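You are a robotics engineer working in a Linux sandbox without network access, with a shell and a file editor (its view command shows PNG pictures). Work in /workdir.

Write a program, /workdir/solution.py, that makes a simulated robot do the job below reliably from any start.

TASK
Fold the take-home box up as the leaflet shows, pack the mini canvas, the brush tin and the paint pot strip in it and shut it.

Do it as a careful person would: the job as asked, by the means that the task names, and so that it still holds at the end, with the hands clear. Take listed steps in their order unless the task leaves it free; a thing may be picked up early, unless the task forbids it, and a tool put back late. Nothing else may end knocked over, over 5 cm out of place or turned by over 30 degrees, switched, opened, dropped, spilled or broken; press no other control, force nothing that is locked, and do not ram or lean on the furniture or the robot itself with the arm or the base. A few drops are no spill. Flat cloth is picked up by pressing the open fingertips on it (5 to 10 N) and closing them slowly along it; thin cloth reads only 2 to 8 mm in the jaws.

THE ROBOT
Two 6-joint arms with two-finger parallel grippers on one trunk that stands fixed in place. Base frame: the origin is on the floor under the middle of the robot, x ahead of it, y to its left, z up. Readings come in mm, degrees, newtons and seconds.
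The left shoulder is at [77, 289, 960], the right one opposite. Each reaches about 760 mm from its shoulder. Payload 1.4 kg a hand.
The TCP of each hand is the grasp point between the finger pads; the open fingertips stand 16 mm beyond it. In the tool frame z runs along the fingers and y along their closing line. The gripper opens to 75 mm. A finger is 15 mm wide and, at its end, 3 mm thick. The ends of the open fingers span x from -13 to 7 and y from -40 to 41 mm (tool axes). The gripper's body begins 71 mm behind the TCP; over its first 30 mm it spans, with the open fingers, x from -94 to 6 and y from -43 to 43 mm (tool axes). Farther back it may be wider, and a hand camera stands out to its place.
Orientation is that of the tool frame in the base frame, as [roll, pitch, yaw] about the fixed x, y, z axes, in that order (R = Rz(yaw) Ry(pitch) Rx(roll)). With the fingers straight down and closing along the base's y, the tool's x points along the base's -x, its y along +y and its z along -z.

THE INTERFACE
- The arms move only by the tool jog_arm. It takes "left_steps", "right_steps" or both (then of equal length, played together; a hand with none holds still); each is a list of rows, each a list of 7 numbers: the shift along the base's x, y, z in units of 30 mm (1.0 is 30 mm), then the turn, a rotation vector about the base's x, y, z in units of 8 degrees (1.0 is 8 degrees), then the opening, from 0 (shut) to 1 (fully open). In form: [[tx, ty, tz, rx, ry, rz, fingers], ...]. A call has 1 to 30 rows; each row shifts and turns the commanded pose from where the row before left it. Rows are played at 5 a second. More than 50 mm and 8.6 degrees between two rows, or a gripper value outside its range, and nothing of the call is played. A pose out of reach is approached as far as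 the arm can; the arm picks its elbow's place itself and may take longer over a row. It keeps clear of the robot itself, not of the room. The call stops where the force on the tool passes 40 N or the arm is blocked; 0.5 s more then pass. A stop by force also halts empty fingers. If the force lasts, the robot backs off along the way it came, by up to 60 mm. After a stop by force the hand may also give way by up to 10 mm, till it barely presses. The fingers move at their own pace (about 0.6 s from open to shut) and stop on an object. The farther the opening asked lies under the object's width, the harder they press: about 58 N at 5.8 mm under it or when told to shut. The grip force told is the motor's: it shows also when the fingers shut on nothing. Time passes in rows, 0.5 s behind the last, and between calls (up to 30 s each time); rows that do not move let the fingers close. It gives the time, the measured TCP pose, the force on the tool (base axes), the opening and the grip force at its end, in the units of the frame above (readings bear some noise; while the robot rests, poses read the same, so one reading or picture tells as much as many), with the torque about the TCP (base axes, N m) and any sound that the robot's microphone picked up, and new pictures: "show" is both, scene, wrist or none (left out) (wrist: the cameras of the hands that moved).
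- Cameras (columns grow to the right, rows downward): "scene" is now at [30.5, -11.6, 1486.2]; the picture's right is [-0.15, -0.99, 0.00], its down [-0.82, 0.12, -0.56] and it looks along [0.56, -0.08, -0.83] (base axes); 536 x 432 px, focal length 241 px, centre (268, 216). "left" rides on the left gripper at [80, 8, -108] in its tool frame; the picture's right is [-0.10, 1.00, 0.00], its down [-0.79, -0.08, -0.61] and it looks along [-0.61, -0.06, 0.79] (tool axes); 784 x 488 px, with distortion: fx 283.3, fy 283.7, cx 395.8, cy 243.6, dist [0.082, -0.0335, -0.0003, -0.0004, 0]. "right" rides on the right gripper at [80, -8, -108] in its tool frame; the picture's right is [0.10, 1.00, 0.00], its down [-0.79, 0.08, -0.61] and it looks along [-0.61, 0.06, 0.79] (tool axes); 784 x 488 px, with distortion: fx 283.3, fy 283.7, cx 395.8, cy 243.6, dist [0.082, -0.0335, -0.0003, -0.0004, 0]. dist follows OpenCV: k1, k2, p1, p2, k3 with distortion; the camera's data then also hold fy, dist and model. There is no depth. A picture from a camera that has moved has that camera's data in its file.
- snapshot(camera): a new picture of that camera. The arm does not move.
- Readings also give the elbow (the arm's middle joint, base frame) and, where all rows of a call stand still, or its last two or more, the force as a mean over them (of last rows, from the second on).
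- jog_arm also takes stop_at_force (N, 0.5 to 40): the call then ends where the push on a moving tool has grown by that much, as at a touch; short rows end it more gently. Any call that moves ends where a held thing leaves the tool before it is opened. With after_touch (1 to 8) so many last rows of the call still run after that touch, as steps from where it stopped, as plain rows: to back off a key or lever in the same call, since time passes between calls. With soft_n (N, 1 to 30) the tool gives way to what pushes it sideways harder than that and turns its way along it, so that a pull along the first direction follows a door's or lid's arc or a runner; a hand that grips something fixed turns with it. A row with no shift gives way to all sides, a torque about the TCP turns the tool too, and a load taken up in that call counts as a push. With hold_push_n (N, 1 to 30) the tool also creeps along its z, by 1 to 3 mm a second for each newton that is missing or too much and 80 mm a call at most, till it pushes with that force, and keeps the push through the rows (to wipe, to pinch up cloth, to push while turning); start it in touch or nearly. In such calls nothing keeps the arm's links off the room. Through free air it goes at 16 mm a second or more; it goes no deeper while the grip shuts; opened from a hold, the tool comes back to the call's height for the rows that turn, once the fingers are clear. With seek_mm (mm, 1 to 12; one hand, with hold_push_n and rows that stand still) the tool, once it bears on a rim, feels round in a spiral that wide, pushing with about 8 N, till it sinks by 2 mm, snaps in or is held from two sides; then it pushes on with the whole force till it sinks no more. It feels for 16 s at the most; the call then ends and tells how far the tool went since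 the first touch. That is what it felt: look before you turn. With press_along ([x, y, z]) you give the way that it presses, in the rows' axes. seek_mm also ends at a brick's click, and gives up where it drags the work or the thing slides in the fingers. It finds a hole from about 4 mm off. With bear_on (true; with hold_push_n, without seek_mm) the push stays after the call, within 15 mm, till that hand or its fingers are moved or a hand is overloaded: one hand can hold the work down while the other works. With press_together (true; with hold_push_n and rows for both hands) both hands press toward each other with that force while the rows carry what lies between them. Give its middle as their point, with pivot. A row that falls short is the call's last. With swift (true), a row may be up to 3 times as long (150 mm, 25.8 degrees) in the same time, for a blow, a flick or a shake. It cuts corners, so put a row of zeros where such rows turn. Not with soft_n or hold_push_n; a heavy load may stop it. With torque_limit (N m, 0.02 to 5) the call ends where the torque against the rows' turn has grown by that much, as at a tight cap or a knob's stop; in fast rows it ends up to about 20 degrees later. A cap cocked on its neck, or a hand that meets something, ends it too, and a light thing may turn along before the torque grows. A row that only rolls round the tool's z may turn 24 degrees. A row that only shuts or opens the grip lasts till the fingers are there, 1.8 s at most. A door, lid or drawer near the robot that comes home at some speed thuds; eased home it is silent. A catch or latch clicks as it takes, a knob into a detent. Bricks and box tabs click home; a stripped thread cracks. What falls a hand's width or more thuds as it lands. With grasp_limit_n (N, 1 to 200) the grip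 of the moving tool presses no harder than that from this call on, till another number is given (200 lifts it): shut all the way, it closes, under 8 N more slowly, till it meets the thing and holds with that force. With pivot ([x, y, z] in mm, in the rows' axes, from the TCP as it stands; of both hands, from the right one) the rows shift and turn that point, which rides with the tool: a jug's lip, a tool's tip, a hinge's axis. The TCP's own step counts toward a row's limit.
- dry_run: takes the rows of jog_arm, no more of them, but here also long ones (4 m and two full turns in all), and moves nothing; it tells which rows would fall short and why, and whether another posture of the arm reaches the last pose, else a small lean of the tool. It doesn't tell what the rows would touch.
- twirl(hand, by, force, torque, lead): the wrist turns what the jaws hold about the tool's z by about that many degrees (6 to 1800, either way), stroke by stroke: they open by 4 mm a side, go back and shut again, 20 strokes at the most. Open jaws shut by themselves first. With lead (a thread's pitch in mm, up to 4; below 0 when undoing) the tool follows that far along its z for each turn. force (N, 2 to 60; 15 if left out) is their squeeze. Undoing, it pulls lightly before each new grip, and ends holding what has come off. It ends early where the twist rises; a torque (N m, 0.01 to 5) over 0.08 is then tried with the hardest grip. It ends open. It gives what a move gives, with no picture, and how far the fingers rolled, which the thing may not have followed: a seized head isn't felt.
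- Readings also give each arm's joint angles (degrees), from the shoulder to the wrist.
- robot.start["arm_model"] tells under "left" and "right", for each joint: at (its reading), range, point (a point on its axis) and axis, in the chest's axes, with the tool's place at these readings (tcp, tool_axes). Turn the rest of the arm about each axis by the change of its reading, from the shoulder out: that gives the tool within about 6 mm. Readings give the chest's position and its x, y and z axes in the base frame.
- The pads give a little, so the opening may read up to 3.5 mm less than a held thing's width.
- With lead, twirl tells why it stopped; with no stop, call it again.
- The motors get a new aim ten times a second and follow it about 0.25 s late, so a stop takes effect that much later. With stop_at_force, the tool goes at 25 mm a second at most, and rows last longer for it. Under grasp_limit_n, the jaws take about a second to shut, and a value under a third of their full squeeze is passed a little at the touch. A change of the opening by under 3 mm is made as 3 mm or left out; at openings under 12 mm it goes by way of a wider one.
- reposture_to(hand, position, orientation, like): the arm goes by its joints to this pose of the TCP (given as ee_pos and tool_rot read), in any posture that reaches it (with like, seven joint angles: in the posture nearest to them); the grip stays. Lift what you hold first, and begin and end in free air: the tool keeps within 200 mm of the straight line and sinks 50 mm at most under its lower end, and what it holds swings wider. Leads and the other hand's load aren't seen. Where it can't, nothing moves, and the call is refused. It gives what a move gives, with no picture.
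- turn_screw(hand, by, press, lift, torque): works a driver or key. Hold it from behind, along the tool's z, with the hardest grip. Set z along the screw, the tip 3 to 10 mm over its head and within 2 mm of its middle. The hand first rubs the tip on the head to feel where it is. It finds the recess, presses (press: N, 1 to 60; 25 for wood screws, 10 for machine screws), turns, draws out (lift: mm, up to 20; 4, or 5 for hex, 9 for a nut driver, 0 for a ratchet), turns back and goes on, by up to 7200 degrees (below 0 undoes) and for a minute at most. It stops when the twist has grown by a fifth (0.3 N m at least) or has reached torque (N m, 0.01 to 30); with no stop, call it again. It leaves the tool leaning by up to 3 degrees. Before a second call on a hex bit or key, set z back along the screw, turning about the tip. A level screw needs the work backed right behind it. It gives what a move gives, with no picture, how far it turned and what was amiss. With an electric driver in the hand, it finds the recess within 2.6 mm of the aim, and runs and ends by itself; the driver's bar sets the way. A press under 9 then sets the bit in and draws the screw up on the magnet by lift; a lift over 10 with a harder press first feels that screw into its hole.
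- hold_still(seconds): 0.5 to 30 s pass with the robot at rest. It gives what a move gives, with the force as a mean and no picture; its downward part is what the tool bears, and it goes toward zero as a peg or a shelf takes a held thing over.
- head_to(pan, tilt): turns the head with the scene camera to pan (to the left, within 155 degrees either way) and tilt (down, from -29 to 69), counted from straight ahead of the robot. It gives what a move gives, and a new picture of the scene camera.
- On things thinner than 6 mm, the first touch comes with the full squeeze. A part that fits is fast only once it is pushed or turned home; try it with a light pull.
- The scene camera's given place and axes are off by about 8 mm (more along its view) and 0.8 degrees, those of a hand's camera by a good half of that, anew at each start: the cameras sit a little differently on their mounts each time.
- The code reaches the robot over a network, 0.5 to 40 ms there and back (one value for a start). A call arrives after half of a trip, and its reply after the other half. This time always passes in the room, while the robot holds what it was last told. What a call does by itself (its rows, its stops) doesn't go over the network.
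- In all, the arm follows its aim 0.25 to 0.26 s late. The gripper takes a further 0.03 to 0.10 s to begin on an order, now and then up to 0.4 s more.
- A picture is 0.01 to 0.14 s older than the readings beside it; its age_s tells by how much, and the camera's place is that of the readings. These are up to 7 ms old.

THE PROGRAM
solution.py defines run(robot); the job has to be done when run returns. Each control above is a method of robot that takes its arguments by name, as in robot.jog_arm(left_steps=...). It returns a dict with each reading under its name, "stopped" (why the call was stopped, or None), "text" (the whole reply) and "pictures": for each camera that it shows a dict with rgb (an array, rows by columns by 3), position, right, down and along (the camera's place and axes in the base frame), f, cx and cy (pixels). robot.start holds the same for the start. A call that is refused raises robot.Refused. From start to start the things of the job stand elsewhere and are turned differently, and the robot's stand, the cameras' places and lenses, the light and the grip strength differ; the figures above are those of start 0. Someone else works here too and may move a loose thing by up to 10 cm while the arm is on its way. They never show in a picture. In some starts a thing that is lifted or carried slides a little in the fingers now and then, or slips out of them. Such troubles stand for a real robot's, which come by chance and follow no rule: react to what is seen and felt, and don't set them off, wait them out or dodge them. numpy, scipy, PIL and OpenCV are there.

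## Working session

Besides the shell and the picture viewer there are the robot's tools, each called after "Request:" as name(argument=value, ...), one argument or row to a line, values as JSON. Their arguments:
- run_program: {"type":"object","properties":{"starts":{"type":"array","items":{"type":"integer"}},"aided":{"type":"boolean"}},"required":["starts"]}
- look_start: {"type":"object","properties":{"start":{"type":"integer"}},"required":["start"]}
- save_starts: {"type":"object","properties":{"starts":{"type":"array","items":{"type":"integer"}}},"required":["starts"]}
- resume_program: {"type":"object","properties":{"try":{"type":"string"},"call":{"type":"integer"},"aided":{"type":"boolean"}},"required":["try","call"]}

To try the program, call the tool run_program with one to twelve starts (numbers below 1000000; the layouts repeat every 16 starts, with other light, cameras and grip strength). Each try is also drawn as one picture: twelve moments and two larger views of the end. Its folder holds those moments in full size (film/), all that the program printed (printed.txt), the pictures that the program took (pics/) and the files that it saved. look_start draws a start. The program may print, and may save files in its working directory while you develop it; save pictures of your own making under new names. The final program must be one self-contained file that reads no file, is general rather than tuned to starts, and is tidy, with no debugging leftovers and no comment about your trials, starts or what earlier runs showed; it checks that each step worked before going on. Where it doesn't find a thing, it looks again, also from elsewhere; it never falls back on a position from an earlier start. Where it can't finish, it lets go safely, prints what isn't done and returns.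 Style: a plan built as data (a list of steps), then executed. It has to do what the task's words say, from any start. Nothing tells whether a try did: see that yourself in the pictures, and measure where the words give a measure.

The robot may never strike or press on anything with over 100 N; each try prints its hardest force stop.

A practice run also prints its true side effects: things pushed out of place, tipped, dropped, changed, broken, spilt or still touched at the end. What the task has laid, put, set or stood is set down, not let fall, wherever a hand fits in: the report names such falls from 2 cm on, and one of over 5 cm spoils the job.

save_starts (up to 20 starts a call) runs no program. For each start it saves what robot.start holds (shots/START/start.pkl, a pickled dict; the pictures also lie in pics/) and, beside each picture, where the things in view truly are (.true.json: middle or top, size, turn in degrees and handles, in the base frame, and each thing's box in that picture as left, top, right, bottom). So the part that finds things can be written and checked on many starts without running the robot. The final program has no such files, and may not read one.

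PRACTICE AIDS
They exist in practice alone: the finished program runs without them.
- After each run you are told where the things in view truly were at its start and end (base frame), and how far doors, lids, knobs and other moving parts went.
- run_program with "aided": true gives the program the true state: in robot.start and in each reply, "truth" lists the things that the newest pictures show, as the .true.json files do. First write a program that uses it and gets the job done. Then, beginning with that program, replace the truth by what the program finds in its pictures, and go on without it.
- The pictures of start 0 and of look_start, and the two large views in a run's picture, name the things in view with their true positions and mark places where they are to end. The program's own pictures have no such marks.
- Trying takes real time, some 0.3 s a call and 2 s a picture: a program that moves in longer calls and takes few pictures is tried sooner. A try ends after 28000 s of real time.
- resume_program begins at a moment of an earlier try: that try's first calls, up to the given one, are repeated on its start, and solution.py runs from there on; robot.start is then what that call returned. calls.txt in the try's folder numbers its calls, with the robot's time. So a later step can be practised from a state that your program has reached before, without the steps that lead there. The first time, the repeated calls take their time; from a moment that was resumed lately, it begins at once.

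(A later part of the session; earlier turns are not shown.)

```bash
cd /workdir/src; cat job2.py
```

```text
def overbend(rest):
    """How far a crease has to be bent so that it springs back to this angle."""
    return 22 + (rest - 6) / 0.61

def springback(angle):
    """The angle to which a crease springs back from this one."""
    return 0.61 * (angle - 22) + 6

class Folder(Handler):
    """Folds the blank into an open tub."""

    def roller(self, name, along, side):
        """Waypoints for a hand with one fingertip on the card, d inside a crease, tilted about that tip."""
        out = np.array([*FLAPS[name][1], 0.0])
        axis = np.cross(out, Z)
        hinge = np.array([*FLAPS[name][0], CARD]) + along * np.abs(axis)

        def at(d, tilt, gap, opening, press, twist=0.0, pull=0.0, raised=0.0):
            inner = hinge - d * out + (2.5 * max(sin(tilt), 0) + raised) * Z
            Q = rot(axis, tilt)
            return self.pose(inner + Q @ out * gap / 2, Q @ tool(-Z, side * axis), opening, [(inner, -press * Z - pull * out)], axis * twist)
        return at

    def bring(self, name):
        """Lays the box where the right hand can work on a panel."""
        self.free_hands()
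        self.park('left')
        self.place(*self.panel_place(name))

    def most_tilt(self, at, d, tilts):
        """The first of these tilts that the right arm can reach, and the room that its joints keep then."""
        for tilt in tilts:
            slack = self.rig.arm['right'].slack([at(d, -3, 60, 60, 0), at(d, tilt, 50, 50, 0), at(d, tilt, 15, 15, 0)])
            if slack > 3:
                break
        return tilt, slack

    def stance(self, name, d, tilts):
        """Where along a panel the right hand works best, and how far it can tilt there."""
        options = []
        for along, side in product(FLAPS[name][3], (1, -1)):
            at = self.roller(name, along, side)
            tilt, slack = self.most_tilt(at, d, tilts)
            reach = np.linalg.norm((at(d, 0, 60, 60, 0)[0] - self.rig.arm['right'].kin.point[0])[:2])
            options.append((tilt + min(slack, 10) - max(0, 275 - reach, (reach - 440) / 3) - abs(along) / 30, tilt, along, side))
        _, tilt, along, side = max(options)
        self.tell(f'stroke {name} from {self.box.angle[name]:.0f}: {tilt} {along} {side} score {_ - tilt:.0f}')
        return self.roller(name, along, side), tilt

    def untilt(self, at, d, tilt, gap, wide):
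        """Opens the fingers and stands the hand upright again, with the inner fingertip still on the card."""
        for _ in range(3):
            opening = [at(d, tilt, g, min(g + 8, wide), 8) for g in np.linspace(min(gap + 4, wide), wide, 4)]
            if self.rig.move({'right': opening + [at(d, t, wide, wide, 8) for t in np.linspace(tilt, 0, 6)]}, speed=10, grasp_limit_n=200):
                return
            tilt, gap = 90 - np.degrees(np.arcsin(-self.here('right')[1][2, 2])), self.rig.arm['right'].gap
        raise Trouble('the hand is stuck on the card')

    def pinch(self, name, at, tilt, bias):
        """Pinches a flat panel between its edge and its crease and tips it up; tells whether it came."""
        h, w, arm = 'right', FLAPS[name][2], self.rig.arm['right']

        def astride(gap, opening, press):
            return at((gap - w) / 2, bias, gap, opening, press, -press * gap / 2)

        def tipped(t):
            return at(-3, t, w - 4, w - 8.5, np.interp(t, [18, 45], [PRESS, 11]), np.clip(40 + 18 * t, -150, 400), 1)

        self.rig.move({h: [astride(w + 16, w + 16, 0), astride(w + 16, None, 10), astride(w + 4, w + 3, 10), astride(w + 4, None, PRESS)]}, speed=6, grasp_limit_n=35)
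        self.rig.move({h: [at(-4, bias, w - 4, w - 5, PRESS, -PRESS * (w - 4) / 2)] * 3 + [at(-4, bias, w - 4, None, PRESS, -170)] * 2})
        self.tell(f'landed {bias} w{arm.gap - w:.1f}', h)
        way = [at(-4, bias, w - 4, w - 8.5, PRESS, -150)] + [tipped(t) for t in np.linspace(bias + 2, 25, 10)]
        came = self.rig.move({h: way}, speed=6, grasp_limit_n=18) and arm.squeeze > 5
        self.tell(f'tipped {came} w{arm.gap - w:.1f}', h, peek=True)
        if came:
            self.rig.move({h: [tipped(t) for t in np.linspace(28, tilt, 9)]}, speed=8)
            self.tell(f'top w{arm.gap - w:.1f}', h, peek=True)
            self.rig.wait(2)
        self.untilt(at, 0, tilt if came else 25, w, w + 10)
        return came

    def ratchet(self, name, at, tilt, rest, aim):
        """With one fingertip in the crease, the other finger takes the raised edge along; gives the angle that it reached."""
        h, w, arm = 'right', FLAPS[name][2], self.rig.arm['right']

        def gap_at(off):
            return w * cos(min(off, 90)) + 2.5

        gap = gap_at(min(rest, aim - tilt))
        self.rig.move({h: [at(2, 0, arm.opening, None, 11)] + [at(1, 0, gap, max(0, gap - 6), 13)] * 5}, speed=8, grasp_limit_n=14)
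        gap = min(arm.gap, gap + 6)
        self.tell(f'caught {rest:.0f}', h)
        went = self.rig.move({h: [at(1, t, gap, None, 12, min(400, 40 + 14 * t)) for t in np.linspace(4, tilt, 14)]}, speed=10)
        self.tell('tilted', h, peek=True)
        while went and arm.gap > gap_at(aim - tilt) + 2:
            gap = arm.gap
            less = max(gap_at(aim - tilt), gap - 7)
            went = self.rig.move({h: [at(1, tilt, less, max(0, less - 2), 12, 400)] * 3}, speed=8, grasp_limit_n=24) and arm.gap < gap - 2
        reached = tilt - 2 + np.degrees(np.arccos(np.clip((arm.gap - 2.5) / w, 0, 1)))
        self.rig.wait(2.5)
        self.tell(f'reached {reached:.0f}', h, peek=True)
        self.untilt(at, 1, tilt, arm.gap, w + 10)
        return reached

    def roll(self, name, at, start, aim):
        """One fingertip holds the card down well inside the crease while the other finger rolls the raised panel over."""
        h, w, arm = 'right', FLAPS[name][2], self.rig.arm['right']
        d = min(w - 5, 64 - w * cos(start))
        tilt, _ = self.most_tilt(at, d, (44, 40, 35, 30, 25, 20))
        height = min(w * sin(start), w * sin(66) - d * sin(tilt))

        def rolled(phi):
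            off = np.degrees(np.arcsin((height + d * sin(phi)) / w))
            return phi + off, min(75, w * cos(off) + d * cos(phi) + 1.4 * sin(off))

        gap = rolled(0)[1]
        way = [at(d, 0, 75, 75, 0, raised=5), at(d, 0, 75, 75, 0), at(d, 0, 75, 75, PRESS)] + [at(d, 0, gap, gap - 4, PRESS, 0, 2.5)] * 5
        for phi in np.linspace(4, tilt, 13):
            angle, gap = rolled(phi)
            way.append(at(d, phi, gap, gap - 3, PRESS, np.clip(60 + 15 * (angle - start), 0, 280), 5))
        went = self.rig.move({h: way}, speed=8, grasp_limit_n=9) and angle - tilt > 45
        self.tell(f'rolled {tilt} d{d:.0f} to {angle:.0f} g{gap:.0f}', h, peek=True)
        over = min(aim - tilt - 90, np.degrees(np.arcsin(max(0, d * cos(tilt) - 4) / w)))
        last = d * cos(tilt) - w * sin(over) + 1.4 if over < 0 else (1.4 + d * cos(tilt + over) - 3.3 * sin(tilt + over)) / cos(over)
        while went and arm.gap > last:
            gap = arm.gap
            less = max(last, gap - 5)
            went = self.rig.move({h: [at(d, tilt, less, max(0, less - 3), PRESS, 280, 5 * min(1, less / 25))] * 3}, speed=8) and arm.gap < gap - 2
        self.rig.wait(2.5)
        self.tell(f'closed g{last:.0f}', h, peek=True)
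        self.untilt(at, d, tilt, arm.gap, 75)
        self.rig.move({h: [at(d, 0, 75, 75, 0, raised=8)]}, speed=8, settle=1)

    def crease(self, name, rest):
        """The right hand bends a side, a wing or the flap up against the table, stroke by stroke."""
        self.bring(name)
        h, wide, angle = 'right', FLAPS[name][2] + 16, self.box.angle[name]
        at, tilt = self.stance(name, 0, (56, 50, 44, 40, 35, 30))
        self.loose = {name: (0, 102)}
        self.approach(h, at(8 if angle < 13 else 4, -2, wide, wide, 0), wide, gap=5)
        for bias in (-2.5, -3.2, -1.6, -2.8) if angle < 13 else ():
            if self.pinch(name, at, tilt, bias):
                angle = self.box.angle[name] = springback(tilt + 4)
                break
            self.rig.move({h: [at(8, -2, wide, wide, 0, raised=8)]}, speed=8, settle=1)
            angle = self.glance(h, **{name: (0, 35)})
            if angle >= 13 or not self.lies_at(*self.panel_place(name), 3):
                break
        for _ in range(4):
            if not 13 <= angle < min(rest, springback(tilt + 88) if tilt >= 50 else rest) - 6:
                break
            if tilt >= 50:
                angle = self.box.angle[name] = springback(self.ratchet(name, at, tilt, angle, min(overbend(rest), tilt + 90)))
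            else:
                self.roll(name, at, angle, overbend(rest))
                angle = self.glance(h, **{name: (angle - 5, 95)})
        self.rig.move({h: [self.here(h)]}, speed=8)
        self.lift_off(h)
        self.look(h, **{name: (0, min(angle + 22, 97))})

    def fold_over(self, name, rest):
        """One fingertip holds the lid down while the other turns a standing wing over till it lies almost flat on it."""
        self.bring(name)
        h, start = 'right', self.box.angle[name]
        d = min(52, 66 - FLAPS[name][2] * cos(start))
        at, tilt = self.stance(name, d, (39, 35, 31, 27, 23))
        r = d * sin(tilt) + 2

        def over(angle):
            x, z = d + r * cos(angle) + 1.4 * sin(angle), r * sin(angle) - 1.4 * cos(angle) - 2.5
            gap, push = min(75, np.hypot(x, z)), np.interp(angle, [start - 15, 140], [0, 330 / r])
            return at(d, np.degrees(np.arctan2(z, x)), gap, gap - 1.5, 17, push * (d * cos(angle) + r), 3 * sin(angle))

        self.loose = {name: (0, 104)}
        self.approach(h, at(d, 0, 75, 75, 0), 75, gap=5)
        self.rig.move({h: [at(d, 0, 75, 75, 0), at(d, 0, 75, 75, 17), at(d, 10, 75, 75, 17)]}, speed=6, grasp_limit_n=200)
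        for angles in np.split(np.linspace(min(start, 80) - 15, overbend(rest), 15), 3):
            self.rig.move({h: [over(a) for a in np.repeat(angles, 2)]}, speed=6)
            self.tell(f'over {angles[-1]:.0f}', h, peek=True)
        self.rig.wait(3.5)
        self.untilt(at, d, 16, self.rig.arm[h].gap, 75)
        self.rig.move({h: [at(d - 5, 0, 75, 75, 0, raised=4)]}, speed=8)
        self.lift_off(h)
        self.box.angle[name] = rest - 3
        self.look(h, **self.loose)

    def turn_panel(self, at, start, aim, rest, torque, opening):
        """The right hand grips a standing panel and bends it; at(angle, opening, torque) gives its waypoints. Tells whether it held."""
        h = 'right'
        self.approach(h, at(start), opening, clear=72, gap=0)
        self.rig.move({h: [at(start, g) for g in CLOSING]}, grasp_limit_n=200)
        self.tell('grip', h)
        went = self.holds(h, CARD) and self.rig.move({h: [at(a, 0, torque * min(1, (a - start) / 21)) for a in np.linspace(start, aim, 20)]}, speed=10, settle=1)
        if went:
            self.tell('top', h)
            self.rig.wait(3)
            self.rig.move({h: [at(a) for a in np.linspace(aim, rest, 6)]}, speed=15)
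        self.let_go(h, 26)
        return went

    def hold(self, h, at, tilt, press):
        """Presses the flat card down with the shut fingers, leaning away from the other hand."""
        tip, toward = np.array([*at, CARD + 1]), 1 if h == 'left' else -1
        R = self.easiest(h, lambda R: [self.pose(tip, R)], [rot(Y, k) @ tool(lean(t, (0, toward)), X) for t in (tilt, tilt + 10) for k in (0, 10, 20, 30)])
        self.approach(h, self.pose(tip, R), 0, clear=80)
        self.touch_down({h: [self.pose(tip, R), self.pose(tip, R, None, [(tip, -press * Z)])]})
        self.tell('hold', h)

    def steady(self, x):
        """The left hand grips a side wall of the tub near the front and holds the tub down by it."""
        h, tip = 'left', np.array([x, -60, 40.0])
        R = self.easiest(h, lambda R: [self.pose(tip, R)], [rot(Y, k) @ tool(lean(44, (0, 1)), -Y) for k in (0, 6, 12)])
        self.approach(h, self.pose(tip, R), 44, clear=72, gap=0)
        self.rig.move({h: [self.pose(tip, R, g) for g in CLOSING if g < 44]}, grasp_limit_n=20)
        self.rig.move({h: [self.pose(tip, R, None, [(tip, -8 * Z)])]}, grasp_limit_n=20)
        self.tell('steady', h)

    def secure(self, x):
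        """Has the left hand hold the box, on the side that x tells."""
        formed = self.box.angle['front'] > 70
        if 'left' not in self.busy or self.held != (x, formed):
            self.free_hands()
            best, least = self.station(395, 372)
            self.place(best, self.box.place[1] if formed else WORK_Y - 1.4 * max(0, best - 410), least)
            self.park('right')
            if formed:
                self.steady(86.4 * x)
            else:
                self.hold('left', (55 * x, -188), 42, 18)
            self.held = (x, formed)

    def tuck(self, name, rest):
        """Grips an ear from above and turns it inward, far enough that it springs back to its place."""
        h, sx, sy, side = 'right', (1 if name[-1] == 'N' else -1), (1 if name[0] == 'b' else -1), 'side' + name[-1]
        self.secure(-sx if sy < 0 or self.box.angle['front'] > 70 else 1)
        start, aim = self.box.angle[name], overbend(rest) - 3

        def at(grip, angle, opening=0, torque=0):
            facing, tilt, ahead = grip
            Q, t = frames({side: 89, name: max(angle, ahead)})[name]
            tip = Q @ [sx * 117, sy * (128 + 10 * facing), CARD / 2] + t
            R = Q @ tool([-sx * cos(tilt), sy * sin(tilt), 0], facing * sy * Y)
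            return self.pose(tip, R, opening, twist=torque * sx * sy * Z)

        grips = [(facing, tilt, ahead) for tilt in (0, -12, 12) for ahead in (0, 12, 24) for facing in (-1, 1)]
        grip = self.easiest(h, lambda g: [at(g, a) for a in np.linspace(start, aim, 5)], grips)
        self.loose = {name: (-10, 120)}
        went = self.turn_panel(partial(at, grip), start, aim, rest, 170, 70)
        self.box.angle[name] = rest if went else start
        self.look(h, **{name: (rest - 30, rest + 20) if went else (-10, 120)})

    def prop(self):
        """The right hand lifts the blank by a side wall, so that the left fingers can go under the end of the front."""
        def at(side, facing, opening, raised=0):
            S = rot(X, -raised)
            tip = self.box.point(side, [FLAPS[side][1][0] * 116, 10, CARD / 2], **{side: 88})
            return self.pose(S @ (tip - 361 * Y) + 361 * Y, S @ tool(-Z, facing * Y), opening)

        grip = self.easiest('right', lambda g: [at(*g, 0)], list(product(('sideN', 'sideF'), (1, -1))))
        under = [self.pose([18, y, 14], tool(lean(58, (0, 1)), X)) for y in (-228, -183)]
        self.approach('left', under[0], 0, clear=50, gap=2)
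        self.approach('right', at(*grip, 50), 50, clear=72, gap=0)
        self.rig.move({'right': [at(*grip, g) for g in CLOSING if g < 50]}, grasp_limit_n=200)
        if not (self.holds('right', CARD) and self.rig.move({'right': [at(*grip, 0, 3.5)]}, speed=8, settle=1)):
            raise Trouble('the blank does not come up')
        self.tell('lifted', 'right')
        self.rig.move({'left': under[1:]}, speed=8, settle=1)
        self.tell('under', 'left')
        self.rig.move({'right': [at(*grip, 0, 2.5)]}, speed=8)
        self.let_go('right', 30)

    def bend_top(self):
        """Creases the wall top, with the front wall held flat."""
        h, R = 'left', tool(lean(58, (0, 1)), X)

        def lift(top):
            Q, t = frames({'top': top})['inner']
            flat = np.array([18, -186, 0.0])
            local = flat + finger_points(0) @ R.T @ Q
            tip = Q @ (flat - local[inside(PANELS['inner'][3], local), 2].max() * Z) + t
            return self.pose(np.maximum(tip, [-999, -999, 12]), R, 0)

        self.free_hands()
        self.park(h)
        self.place(*self.front_place())
        self.prop()
        self.look('right', front=(0, 0))
        self.hold('right', (22, -124), 14, 18)
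        self.rig.follow(h, [lift(a) for a in np.linspace(28, 88, 7)], 10, tries=2)
        self.tell('up', h)
        self.rig.wait(3)
        self.rig.move({h: [lift(a) for a in (70, 50, 30)]}, speed=15)
        self.let_go('right', 0)
        self.box.angle.update(front=0, inner=1)
        self.look('right', top=(0, 90))

    def raise_front(self):
        """The left fingers push the front wall upright while the right hand holds the bottom down."""
        h, R = 'left', tool(lean(58, (0, 1)), X)

        def lift(front, out):
            return self.pose(np.maximum(self.box.point('front', [18, -91.6 - out, -4], front=front), [-99, -999, 9]), R, 0)

        self.hold('right', (18, 20), 22, 22)
        if h not in self.busy:
            self.approach(h, lift(0, 100), 0, clear=90, gap=4)
        path = ((0, 68), (4, 62), (9, 58), (15, 54), (24, 50), (34, 48), (45, 46), (56, 45), (67, 45), (77, 45), (84, 45), (90, 45))
        self.rig.follow(h, [lift(*point) for point in path], 10, tries=2)
        self.tell('up', h)

    def straddle(self, curl, push, inward, opened=1.0):
        """One left finger outside the upright front wall, the other on the inner wall, which is rolled over by so much."""
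        top = min(curl, 92)
        upper = self.box.point('inner', [18, -188, -1], front=90, top=top, inner=curl - top)
        lower = self.box.point('front', [18, -127, -1], front=90)
        lower[2] = min(lower[2], upper[2] - 11)
        Q, gap = rot(X, min(np.degrees(np.arctan2(*(upper - lower)[:0:-1])), 58)), opened * np.linalg.norm(upper - lower)
        pushes = [(upper, push * np.array([0, cos(curl), -sin(curl)])), (lower, (inward - push * cos(curl)) * Y)]
        return self.pose(lower + gap / 2 * Q @ Y, Q @ tool(-Z, X), gap, pushes)

    def lay_over(self):
        """Lays the wall top and the inner wall lightly on the front ears."""
        self.rig.move({'left': [self.straddle(42, 0, 4.5, opened) for opened in (0.2, 0.4, 0.6, 0.8, 1, 1, 1)]}, speed=8, grasp_limit_n=200)
        self.tell('open', 'left', peek=True)
        for stage in ((60, 1.5, 3.5), (75, 3.5, 1.5), (88, 5, 1)):
            self.rig.move({'left': [self.straddle(*stage)] * 4}, speed=8)
            self.tell(f'curl {stage[0]}', 'left', peek=True)

    def stand_side(self, x, press):
        """The right hand grips a side wall and stands it upright, which takes its front ear down under the wall top."""
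        h = 'right'

        def at(grip, out=0, opening=None, load=0):
            tip = np.array([x * (86.4 + out), grip[0], 33])
            return self.pose(tip, tool(lean(grip[1], (0, -1)), Y), opening, [(tip, -load * press * Z)], -load * 150 * x * Y)

        grip = self.easiest(h, lambda g: [at(g)], [(42, 25), (48, 18)] + [(55, 8), (58, 0), (40, -10)] * (x > 0))
        self.approach(h, at(grip, 7), 50, clear=74, gap=0, check=False)
        self.rig.move({h: [at(grip, g / 7, g) for g in CLOSING if g < 50] + [at(grip, load=1)] * 3}, grasp_limit_n=30)
        self.tell(f'side {x} {grip}', h, peek=True)

    def roll_down(self):
        """Pushes the inner wall down behind the ears; tells whether it went."""
        h, tip = 'left', self.rig.arm['left'].tip
        for curl, push in ((100, 8), (108, 11), (114, 14), (116, 18), (118, 22), (118, 25)):
            if tip()[2] > TABLE + 27:
                self.rig.move({h: [self.straddle(curl, push, 3)] * 4}, speed=6)
                self.tell(f'curl {curl}', h, peek=True)
        if tip()[2] > TABLE + 38:
            return False
        self.rig.move({h: [self.astride(-78, 22, 36, 5)] * 3 + [self.astride(-81, 19, 27, 4)] * 4}, speed=6)
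        self.tell('low', h, peek=True)
        return tip()[2] < TABLE + 34

    def astride(self, y, z, opening, press=0):
        """The left fingers on either side of the front wall."""
        tip = np.array([18, y, z])
        return self.pose(tip, tool(-Z, X), opening, [(tip, -press * Z)])

    def iron(self):
        """Squeezes the double wall at its foot and strokes it downward, which drives the tabs into their slots."""
        h, at = 'left', self.astride
        for y, gap in ((-83, 22), (-85, 18), (-87, 13), (-88, 0), (-88, 0)):
            self.rig.move({h: [at(y, 19, gap, 1)] * 4}, speed=6, grasp_limit_n=30)
        self.tell('shut', h, peek=True)
        for squeeze in (11, 15, 9, 13):
            if not self.fast():
                self.rig.move({h: [at(-88, 18, 14)] * 3 + [at(-88, 25, 14)] * 2}, speed=6, grasp_limit_n=squeeze)
                self.rig.move({h: [at(-88, 25, 0)] * 6}, grasp_limit_n=squeeze)
                self.rig.move({h: [at(-88, 13, 0, press) for press in (8, 14, 20) for _ in range(4)]}, speed=4)
                self.tell('ironed', h, peek=True)

    def bear_down(self):
        """Lays the edges of the open left fingers over the front wall and presses on its top."""
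        h, R, tip = 'left', tool(lean(58, (0, 1)), -Y), np.array([0, -77, 53.0])
        self.approach(h, self.pose(tip + 6 * Z, R), 75, clear=80, gap=4)
        for press in (0, 14, 22):
            if not self.fast():
                self.rig.move({h: [self.pose(tip, R, None, [(np.array([0, -85, 56]), -press * Z)])] * 3}, speed=6)
                self.tell(f'bear {press}', h, peek=True)
        self.let_go(h)

    def close_front(self):
        """Raises the front wall, rolls it over the ears and clicks its tabs home."""
        if 'left' not in self.busy:
            self.place(*self.front_place())
        self.loose = dict(front=(0, 98), inner=(0, 135))
        self.raise_front()
        self.box.angle.update(front=55)
        self.lay_over()
        self.let_go('right', 0)
        self.stand_side(1, 2)
        self.let_go('right', 40)
        self.tell('nudged', 'left', peek=True)
        self.stand_side(-1, 6)
        self.ck('u')  # DEV
        rolled = self.roll_down()
        if rolled:
            self.iron()
        self.let_go('left', 34)
        self.free_hands()
        self.park('left')
        if self.fast():
            return self.look('right')
        self.box.angle.update(dict(front=80, top=50, inner=110, sideN=82, sideF=82) if rolled else dict(front=55, top=45, inner=20))
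        self.look('right', front=(30, 98 if rolled else 75), inner=(0, 135 if rolled else 75))
        if self.box.angle['front'] > 78:
            self.park('right')
            self.bear_down()
            self.park('left')
            self.look('right')
```

```bash
cd /workdir/src; cat head.py arm.py model.py
```

```text
from collections import namedtuple
from contextlib import suppress
from copy import deepcopy
from functools import cache, partial
from itertools import product
HANDS = ('left', 'right')
TIP = np.array([2.0, 0.0, 16.0])
LINK_MASSES = (1.24, 0.85, 0.46, 0.35, 0.7)
ERROR_SIZE = np.r_[[2.5] * 6, [0.2, 0.15, 0.6], [1.0] * 3, [10.0] * 3, [0.08] * 6, [0.5] * 3]
ERROR_MEAN = np.r_[[0.0] * 6, [0.05, 0.0, 0.5], 0, 0, 0, 0, 0, 0, [0.2, 0.1, 0.05, 0.0, 0.1, 0.06], 0, 0, 0]

JOINT_STIFFNESS = np.radians([80e3, 80e3, 80e3, 10e3, 10e3, 10e3])

UNMODELLED = np.diag([0.25] * 3 + [1.0] * 3) ** 2
LINK_FLEX = np.array([0.04, 0.04, 0.04, 0.4, 0.4, 0.4])
MOST_LEAD = 92.0

class Arm:
    load, extra = np.zeros(6), np.zeros(3)

    def __init__(self, start, name):
        self.name = name
        self.kin = Kin(start, name)
        self.read(start)
        cam = Cam(start['pictures'][name])
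        p, R = np.array(start[name + '_ee_pos']), rpy(start[name + '_tool_rot'])
        self.mount_R, self.mount_t = R.T @ cam.R, R.T @ (cam.t - p)
        self.backdrop = cam.rgb
        self.cmd = (p, R)
        self.goal = self.q.copy()
        self.side = np.zeros(6)
        self.up = np.array([0.42, 0.9, 0.75, 0.9, 0.8, 0.7])
        self.down = -np.array([0.42, 1.1, 1.2, 0.9, 0.8, 0.7])
        self.q_cmd = self.q.copy()
        self.opening = 75.0
        self.error = ERROR_MEAN.copy()
        self.fix = np.zeros(6)
        self.seen = []

    def read(self, reply):
        self.q = self.kin.ik(np.array(reply[self.name + '_ee_pos']), rpy(reply[self.name + '_tool_rot']), np.array(reply[self.name + '_joint angles'])[USED], clip=False)[0]
        self.gap, self.squeeze = reply[self.name + '_finger_gap'], reply[self.name + '_finger_force']
        self.force = np.array(reply[self.name + '_force'])

    def gravity(self, q):
        p, R, pts, axs = self.kin.chain(q)
        at = [(pts[1] + pts[2]) / 2, (pts[2] + pts[3]) / 2, (pts[3] + pts[4]) / 2, pts[5], p + R @ [-35, 0, -85]]
        moment = [sum(m * (c - pts[j]) for m, c in zip(LINK_MASSES[j - 1:], at[j - 1:])) for j in (1, 2, 3)]
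        return np.array([0, *(np.cross(m, -0.00981 * Z) @ a for m, a in zip(moment, axs[1:4])), 0, 0])

    def yielding(self, q, wrench):
        """How far the joints' aims must lead for the hand to push with this force (N) and torque (N mm)."""
        return self.torque(q, wrench) / JOINT_STIFFNESS + self.flex(q, wrench)

    def bearable(self, q, wrench):
        """The wrench, scaled down so that the aim doesn't lead so far that the arm counts as blocked."""
        lead = self.kin.jac(q) @ self.yielding(q, wrench)
        return wrench / max(1, np.linalg.norm(lead[:3]) / MOST_LEAD, np.linalg.norm(lead[3:]) / 19)

    def torque(self, q, wrench):
        return self.kin.jac(q).T @ (wrench * np.r_[[180 / np.pi] * 3, 1, 1, 1])

    def flex(self, q, wrench):
        return self.torque(q, wrench) * LINK_FLEX / 1000

    def drag(self, q):
        return np.array([1, 0.4 + 0.125 * abs(self.gravity(q)[1]), 1, 1, 1, 1])

    def joint_error(self, load, side, e):
        return e[:6] + np.r_[0, e[6:9], 0, 0] * load - e[15:21] * side

    def true(self, q=None, side=None, e=None, load=None, fixed=True):
        q = self.q - self.flex(self.q, self.load) if q is None else q
        e = self.error if e is None else e
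        p, R = self.kin.fk(q + self.joint_error(self.gravity(q) if load is None else load, self.side if side is None else side, e))
        Q, base = from_rotvec(e[9:12]), self.kin.point[0]
        p, R = Q @ (p - base) + base + e[12:15], Q @ R
        return (p + self.fix[3:], from_rotvec(self.fix[:3]) @ R) if fixed else (p, R)

    def tip(self):
        p, R = self.true()
        return p + R @ TIP

    def solve(self, p, R, q0=None, side=None):
        q0 = self.goal if q0 is None else q0
        e = self.error
        Q, base = from_rotvec(e[9:12]), self.kin.point[0]
        off = self.joint_error(self.gravity(q0), 0 * q0 if side is None else side, e)
        q, miss = self.kin.ik(Q.T @ (p - self.fix[3:] - e[12:15] - base) + base, Q.T @ from_rotvec(-self.fix[:3]) @ R, q0 + off, clip=False)
        return q - self.joint_error(self.gravity(q - off), 0 * q0 if side is None else side, e), miss

    def reach(self, p, R):
        """Joint angles for a pose, found afresh, or None."""
        toward = p - self.kin.point[0]
        q = np.array([np.degrees(np.arctan2(toward[1], toward[0])), 25, 80, 70, 90, 0.0])
        q[5] = rotvec(self.kin.fk(q)[1].T @ R)[2]
        q, miss = self.solve(p, R, q)
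        q = (q + 180) % 360 - 180
        return q if miss < 1 else None

    def slack(self, way, q=None):
        """The least room that the joints keep to their limits along these poses."""
        q, least = self.reach(*way[0][:2]) if q is None else q, 90
        for p, R, *_ in way:
            if q is None:
                return -90
            q, miss = self.solve(p, R, q)
            hull = HAND_HULL @ R.T + p
            least = min(least, self.margin(q) if miss < 1 else -90, np.maximum(hull[:, 0] - 198, hull[:, 2] - 865).min() / 3)
        return least

    def margin(self, q):
        return np.min(np.minimum(q - self.kin.range[:, 0], self.kin.range[:, 1] - q) - [0, 0, 8, 0, 0, 0])

    def camera(self, pic):
        cam = Cam(pic)
        p, R = self.true()
        cam.R, cam.t = R @ from_rotvec(self.error[21:]) @ self.mount_R, p + R @ self.mount_t
        cam.pivot, cam.mask = p, hand_mask(cam, p, R, hand_parts(self.gap), 4)
        return cam

    def hide(self, cam):
        """Marks what this arm covers in a picture taken from the head."""
        p, R = self.true()
        joints = self.kin.chain(self.q)[2]
        for a, b, radius in zip(joints[1:], joints[2:], (62, 55, 45, 42)):
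            for c in np.linspace(a, b, 12):
                depth = (c - cam.t) @ cam.R[:, 2]
                cv2.circle(cam.mask, tuple(int(u) for u in cam.project(c)), int(radius * cam.f[0] * np.linalg.norm(c - cam.t) / max(depth, 150) ** 2), 1, -1)
        cam.mask |= hand_mask(cam, p, R, hand_parts(self.gap) + [HAND_HULL[:12], HAND_HULL[[0, 1, 2, 3, 12, 13, 14, 15]]], 3)

    def learn(self, cam, spread):
        """Takes in where the hand's camera was found to be; what the arm's model can't explain is kept as a passing fix."""
        q = self.q - self.flex(self.q, self.load)
        self.seen.append((q, self.side.copy(), self.gravity(q), cam.R.copy(), cam.t.copy(), spread))
        self.refit()
        self.fix = UNMODELLED @ np.linalg.solve(UNMODELLED + spread, self.miss(self.seen[-1], self.error))

    def miss(self, obs, e):
        q, side, load, Rc, tc, cov = obs
        p, R = self.true(q, side, e, load, fixed=False)
        Q = Rc @ (R @ from_rotvec(e[21:]) @ self.mount_R).T
        return np.r_[rotvec(Q), tc - p - Q @ R @ self.mount_t]

    def varied(self, most):
        """The newest sightings, with no more than two in like postures."""
        kept = []
        for obs in self.seen[::-1]:
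            if len(kept) < most and sum(np.abs(obs[0] - o[0]).max() < 15 for o in kept) < 2:
                kept.append(obs)
        return kept

    def refit(self):
        obs = self.varied(20)
        white = [np.linalg.inv(np.linalg.cholesky(2 * o[5] + UNMODELLED)) for o in obs]
        def res(e):
            return np.concatenate([w @ self.miss(o, e) for o, w in zip(obs, white)] + [(e - ERROR_MEAN) / ERROR_SIZE])
        e = self.error
        for _ in range(2):
            r = res(e)
            J = np.stack([(res(e + 0.01 * d) - r) / 0.01 for d in np.eye(len(e))], 1)
            w = np.r_[1 / np.sqrt(1 + (r[:-len(e)] / 2) ** 2), np.ones(len(e))]
            e = e - np.linalg.solve(J.T @ (J * w[:, None]), J.T @ (w * r))
        self.error = e

FINGER_PARTS = [
    [(7, 0, 16), (7, 1.6, 16), (-3, 0, 16), (-3, 1.6, 16), (7, 0, -4), (7, 5, -4), (-23, 0, -4), (-23, 5, -4)],
    [(7, 0, -4), (7, 5, -4), (-23, 0, -4), (-23, 5, -4), (7, 0, -45), (7, 23, -45), (-64, 0, -45), (-64, 23, -45)],
    [(7, 0, -45), (7, 24, -45), (-64, 0, -45), (-64, 24, -45), (7, 0, -66), (7, 27, -66), (-80, 0, -66), (-80, 27, -66)],
    [(8, -40, -60), (8, 27, -60), (-80, -40, -60), (-80, 27, -60), (8, -40, -72), (8, 27, -72), (-80, -40, -72), (-80, 27, -72)],
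]
BODY_PART = [(x, y, z) for x in (8, -94) for y in (-45, 45) for z in (-70, -150)]

HAND_HULL = np.array(BODY_PART + [(x, y, z) for x, z in ((102, -88), (102, -130), (-4, -270), (-84, -270)) for y in (-30, 30)], float)

def hand_parts(gap):
    parts = [(np.array(part, float) + [0, gap / 2, 0]) * [1, s, 1] for part in FINGER_PARTS for s in (1, -1)]
    return parts + [np.array(BODY_PART, float)]

def finger_points(gap):
    """Points on the fingers' outer edges, from the place between their tips."""
    return np.array([(x, s * (gap / 2 + np.interp(d, [0, 20, 61], [2.6, 6, 24])), -d) for d in range(0, 62, 2) for x in (5, -5 - d) for s in (1, -1)])

def hand_mask(cam, p, R, parts, grow):
    mask = np.zeros(cam.rgb.shape[:2], np.uint8)
    for part in parts:
        uv = cam.project(part @ R.T + p)
        cv2.fillConvexPoly(mask, cv2.convexHull(np.clip(uv, -3000, 3000).astype(np.int32)), 1)
    return cv2.dilate(mask, np.ones((2 * grow + 1,) * 2, np.uint8))

def between(a, b, s):
    return a[0] + s * (b[0] - a[0]), from_rotvec(s * rotvec(b[1] @ a[1].T)) @ a[1]

class Rig:
    def __init__(self, robot):
        self.robot = robot
        self.reply = robot.start
        self.arm = {h: Arm(robot.start, h) for h in HANDS}
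        self.clicks = 0

    def take(self, reply):
        self.reply = reply
        self.clicks += sum(line.count('click') for line in reply['text'].split('\n') if line.startswith('heard'))
        for arm in self.arm.values():
            arm.read(reply)

    def joint_path(self, arm, way, speed):
        """way: list of (p, R[, opening[, wrench]]); gives joint goals, openings and wrenches, one for each row."""
        pose, q, opening, load, out = arm.true(arm.goal, 0 * arm.goal), arm.goal, arm.opening, arm.load, []
        for p, R, *rest in way:
            new = rest[0] if rest and rest[0] is not None else opening
            wrench = rest[1] if len(rest) > 1 else np.zeros(6)
            n = int(np.ceil(max(0.1, np.linalg.norm(p - pose[0]) / speed, np.linalg.norm(rotvec(R @ pose[1].T)) / min(6.0, 2 + speed / 5), np.linalg.norm(wrench[:3] - load[:3]) / 6)))
            for i in range(1, n + 1):
                q, miss = arm.solve(*between(pose, (p, R), i / n), q)
                if miss > 1 or arm.margin(q) < -4:
                    raise Trouble(f'the {arm.name} hand cannot reach {np.round(p)} {np.round(q)}')
                push = load + (wrench - load) * i / n
                out.append((q, new, arm.bearable(q, push)))
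            pose, opening, load = (p, R), new, wrench
        return out

    def play(self, paths, show=None, from_reading=False, **options):
        n = max(len(path) for path in paths.values())
        rows = {h: [] for h in paths}
        for i in range(n):
            steps = {}
            for h, path in paths.items():
                arm = self.arm[h]
                q, arm.opening, arm.load = path[min(i, len(path) - 1)]
                arm.side = np.clip(arm.side + (q - arm.goal) / 0.05, -1, 1)
                if from_reading:
                    off = q + arm.flex(q, arm.load) - arm.q + arm.error[15:21] * arm.side
                    arm.side = np.where(np.abs(off) > 0.15, np.sign(off), arm.side)
                arm.goal = q
                lead = np.where(arm.side > 0, arm.up, -arm.down) * arm.side * arm.drag(q) + arm.error[15:21] * arm.side
                arm.q_cmd = np.clip(q + lead + arm.yielding(q, arm.load), arm.kin.range[:, 0] + 0.4, arm.kin.range[:, 1] - 0.4)
                p, R = arm.kin.fk(arm.q_cmd)
                steps[h] = np.r_[(p - arm.cmd[0]) / 30, rotvec(R @ arm.cmd[1].T) / 8]
                arm.cmd = (p, R)
            k = int(np.ceil(max(0.1, *(max(np.linalg.norm(s[:3]) / 1.6, np.linalg.norm(s[3:]) / 1.05) for s in steps.values()))))
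            for h, s in steps.items():
                rows[h] += [[*map(float, s / k), float(np.clip(self.arm[h].opening / 75, 0, 1))]] * k
        n = len(rows[h])
        for i in range(0, n, 30):
            args = {h + '_steps': r[i:i + 30] for h, r in rows.items()}
            if show and i + 30 >= n:
                args['show'] = show
            self.take(self.robot.jog_arm(**args, **options))
            if self.reply['stopped'] or 'out of reach' in self.reply['text']:
                self.recover(paths)
                return False
        return True

    def recover(self, moved):
        """A stop sets both hands' aims to where they are; a hand that only held something takes up its push again."""
        for h, arm in self.arm.items():
            if h in moved or self.reply['stopped']:
                arm.cmd = arm.kin.fk(arm.q)
            if h in moved:
                arm.goal, arm.q_cmd, arm.side, arm.load = arm.q.copy(), arm.q.copy(), np.zeros(6), np.zeros(6)
        for h, arm in self.arm.items():
            if h not in moved and self.reply['stopped']:
                self.play({h: [(arm.goal, arm.opening, arm.load * s) for s in (0.25, 0.5, 0.75, 1)]})

    def move(self, ways, speed=30, settle=0, **options):
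        paths = {h: self.joint_path(self.arm[h], way, speed) for h, way in ways.items()}
        for h in ways:
            self.arm[h].extra = np.zeros(3)
        n = max(len(path) for path in paths.values()) + (4 if settle else 0)
        ok = self.play({h: path + path[-1:] * (n - len(path)) for h, path in paths.items()}, **options)
        for n in range(settle if ok else 0):
            if not self.settle(list(ways), 3.0 if n else 1.2):
                break
        return ok

    def follow(self, h, way, most, speed=8, within=3.0, tries=4):
        """Follows waypoints against an uncertain load, adding the more push the more the hand lags; gives the last lag."""
        arm = self.arm[h]
        for p, R, opening, wrench in way:
            lever = np.vstack([np.eye(3), np.cross(R @ TIP, np.eye(3)).T])
            for _ in range(tries):
                extra = arm.extra / max(1, np.linalg.norm(arm.extra) / most)
                path = self.joint_path(arm, [(p, R, opening, wrench + lever @ extra)], speed)
                self.play({h: path + path[-1:]}, from_reading=True)
                lag = p + R @ TIP - arm.tip()
                give = np.stack([(arm.kin.jac(arm.goal) @ arm.yielding(arm.goal, w))[:3] for w in lever.T], 1)
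                arm.extra = extra + 0.55 * np.linalg.solve(give + 0.3 * np.eye(3), lag)
                if np.linalg.norm(lag) < within:
                    break
        return lag

    def swing(self, goals):
        """Moves hands through free air by their joints; goals: hand -> (p, R, opening)."""
        paths = {}
        for h, (p, R, opening, *_) in goals.items():
            arm = self.arm[h]
            arm.fix = np.zeros(6)
            q = arm.reach(p, R)
            if q is None or arm.margin(q) < 0.5:
                raise Trouble(f'the {h} hand cannot reach {np.round(p)} {q}')
            (p0, R0), (p1, R1) = arm.kin.fk(arm.goal), arm.kin.fk(q)
            n = int(np.ceil(max(1, np.linalg.norm(p1 - p0) / 36, np.abs(q - arm.goal).max() / 7, np.linalg.norm(rotvec(R1 @ R0.T)) / 7)))
            paths[h] = [(arm.goal + (q - arm.goal) * min(1, i / n), opening, np.zeros(6)) for i in range(1, n + 3)]
        return self.play(paths)

    def go(self, h, p, R, *opening, **options):
        return self.move({h: [(np.array(p, float), R, *opening)]}, **options)

    def settle(self, hands, within):
        paths = {}
        for h in hands:
            arm = self.arm[h]
            lead = (arm.q_cmd - arm.q) / arm.drag(arm.q)
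            arm.up += 0.7 * np.where(arm.side > 0.99, np.clip(lead, 0.2, 2.2) - arm.up, 0)
            arm.down += 0.7 * np.where(arm.side < -0.99, np.clip(lead, -2.2, -0.2) - arm.down, 0)
            want, have = arm.true(arm.goal, 0 * arm.goal), arm.true()
            if np.linalg.norm(want[0] - have[0]) > within:
                off = arm.goal - (arm.q - arm.error[15:21] * arm.side)
                arm.side = np.where(np.abs(off) > 0.12, np.sign(off), arm.side)
                paths[h] = [(arm.goal, arm.opening, arm.load)] * 4
        return bool(paths) and self.play(paths)

    def wait(self, seconds):
        self.take(self.robot.hold_still(seconds=seconds))

    def picture(self, name):
        pic = self.robot.snapshot(camera=name)['pictures'][name]
        return self.arm[name].camera(pic) if name in HANDS else Cam(pic)

def tool(along, camera_side):
    z = unit(along)
    x = unit(np.array(camera_side, float) - z * (z @ camera_side))
    return np.c_[x, np.cross(z, x), z]

class Trouble(Exception):
    pass

def find_tips(cam, p, R, gap):
    out = []
    for s in (1, -1):
        u = cam.project(p + R @ [7, s * (gap / 2 + 1), 16])
        x0, y0 = int(u[0]) - 30, int(u[1]) - 35
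        w = cv2.resize(cam.rgb[y0:y0 + 80, x0:x0 + 60, 0].astype(np.float32), None, fx=4, fy=4, interpolation=cv2.INTER_CUBIC)
        _, label = cv2.connectedComponents((w < (np.percentile(w, 3) + np.percentile(w, 70)) / 2).astype(np.uint8))
        if not label[-1].any():
            return None
        ys, xs = np.nonzero(label == np.bincount(label[-1][label[-1] > 0]).argmax())
        top = ys.min()
        out.append([x0 + (xs[(ys >= top + 2) & (ys < top + 6)].mean() + 0.5) / 4 - 0.5, y0 + top / 4 - 0.5])
    r = cam.ray(np.array(out)) @ R
    A, span = np.c_[r[0], -r[1]], np.array([0, gap + 2.0, 0])
    k = np.linalg.lstsq(A, span, rcond=None)[0]
    return np.array([7, 0, 13.2]) - (r[0] * k[0] + r[1] * k[1]) / 2 if np.linalg.norm(A @ k - span) < 3 else None
TABLE = 730.0
CARD = 2.8

def mirrored(half):
    return half + [(-x, y) for x, y in half[::-1]]

def make_panels():
    """name: (parent, hinge point, hinge axis, outline in the flat blank)."""
    p = {
        'base': (None, (0, 0), (0, 0), mirrored([(86.4, -91.6), (86.4, 91.6)])),
        'front': ('base', (0, -91.6), (-1, 0), mirrored([(87.4, -144.6), (87.4, -91.6)])),
        'top': ('front', (0, -144.6), (-1, 0), mirrored([(83.3, -151.4), (83.3, -144.6)])),
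        'inner': ('top', (0, -151.4), (-1, 0), mirrored([(30.8, -200.6), (31.5, -203.4), (63.8, -203.4), (64.5, -200.6), (81, -200.6), (83.3, -151.4)])),
        'back': ('base', (0, 91.6), (1, 0), mirrored([(87, 91.6), (87, 144.4)])),
        'lid': ('back', (0, 144.4), (1, 0), mirrored([(82.5, 144.4), (82.5, 316)])),
        'flap': ('lid', (0, 316), (1, 0), mirrored([(76.5, 316), (66, 361)])),
    }
    for n, s in (('N', 1), ('F', -1)):
        def half(points):
            return [(s * x, y) for x, y in points][::s]
        p['side' + n] = ('base', (s * 86.4, 0), (0, -s), half([(86.4, -88), (139.7, -88), (139.7, 88), (86.4, 88)]))
        p['fear' + n] = ('side' + n, (0, -88.2), (-1, 0), half([(89, -147.2), (128.5, -147.2), (138, -126.5), (138, -88), (89, -88)]))
        p['bear' + n] = ('side' + n, (0, 88.2), (1, 0), half([(89, 88), (138, 88), (138, 126), (128.5, 146.5), (89, 146.5)]))
        p['wing' + n] = ('lid', (s * 82.5, 0), (0, -s), half([(82.5, 147.5), (99.5, 155.5), (113, 172), (126, 197), (126, 287), (82.5, 309)]))
    return p

PANELS = make_panels()

def frames(angles):
    """Where each panel's flat coordinates lie in the box's frame: name -> (R, t)."""
    out = {}
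    for name, (parent, point, axis, _) in PANELS.items():
        if parent is None:
            out[name] = (np.eye(3), np.zeros(3))
            continue
        R, t = out[parent]
        Q = rot([*axis, 0], angles.get(name, 0.0))
        h = np.array([*point, CARD / 2])
        out[name] = (R @ Q, R @ (h - Q @ h) + t)
    return out

HINGES = list(PANELS)[1:]

def carried(name):
    """A panel and all that hang on it."""
    return [name] + [n for child, p in PANELS.items() if p[0] == name for n in carried(child)]

def inside(outline, points):
    """Which points lie in the convex hull of an outline."""
    walls = ConvexHull(outline).equations
    return (points[..., :2] @ walls[:, :2].T + walls[:, 2]).max(-1) < 0

class Box:
    """Where the blank lies and how far its hinges are bent. In its frame y runs from the front to the lid."""

    def __init__(self, x, y, yaw, angle=None):
        self.place = np.array([x, y, yaw], float)
        self.angle = dict(angle or dict.fromkeys(HINGES, 0.0))

    @property
    def R(self):
        return rot(Z, self.place[2])

    @property
    def t(self):
        return np.r_[self.place[:2], TABLE]

    def frames(self, **angles):
        return frames({**self.angle, **angles})

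    def point(self, name, flat, **angles):
        R, t = self.frames(**angles)[name]
        return R @ flat + t

    def world_frames(self, **angles):
        R, t = self.R, self.t
        return {name: (R @ Q, R @ s + t) for name, (Q, s) in self.frames(**angles).items()}
```

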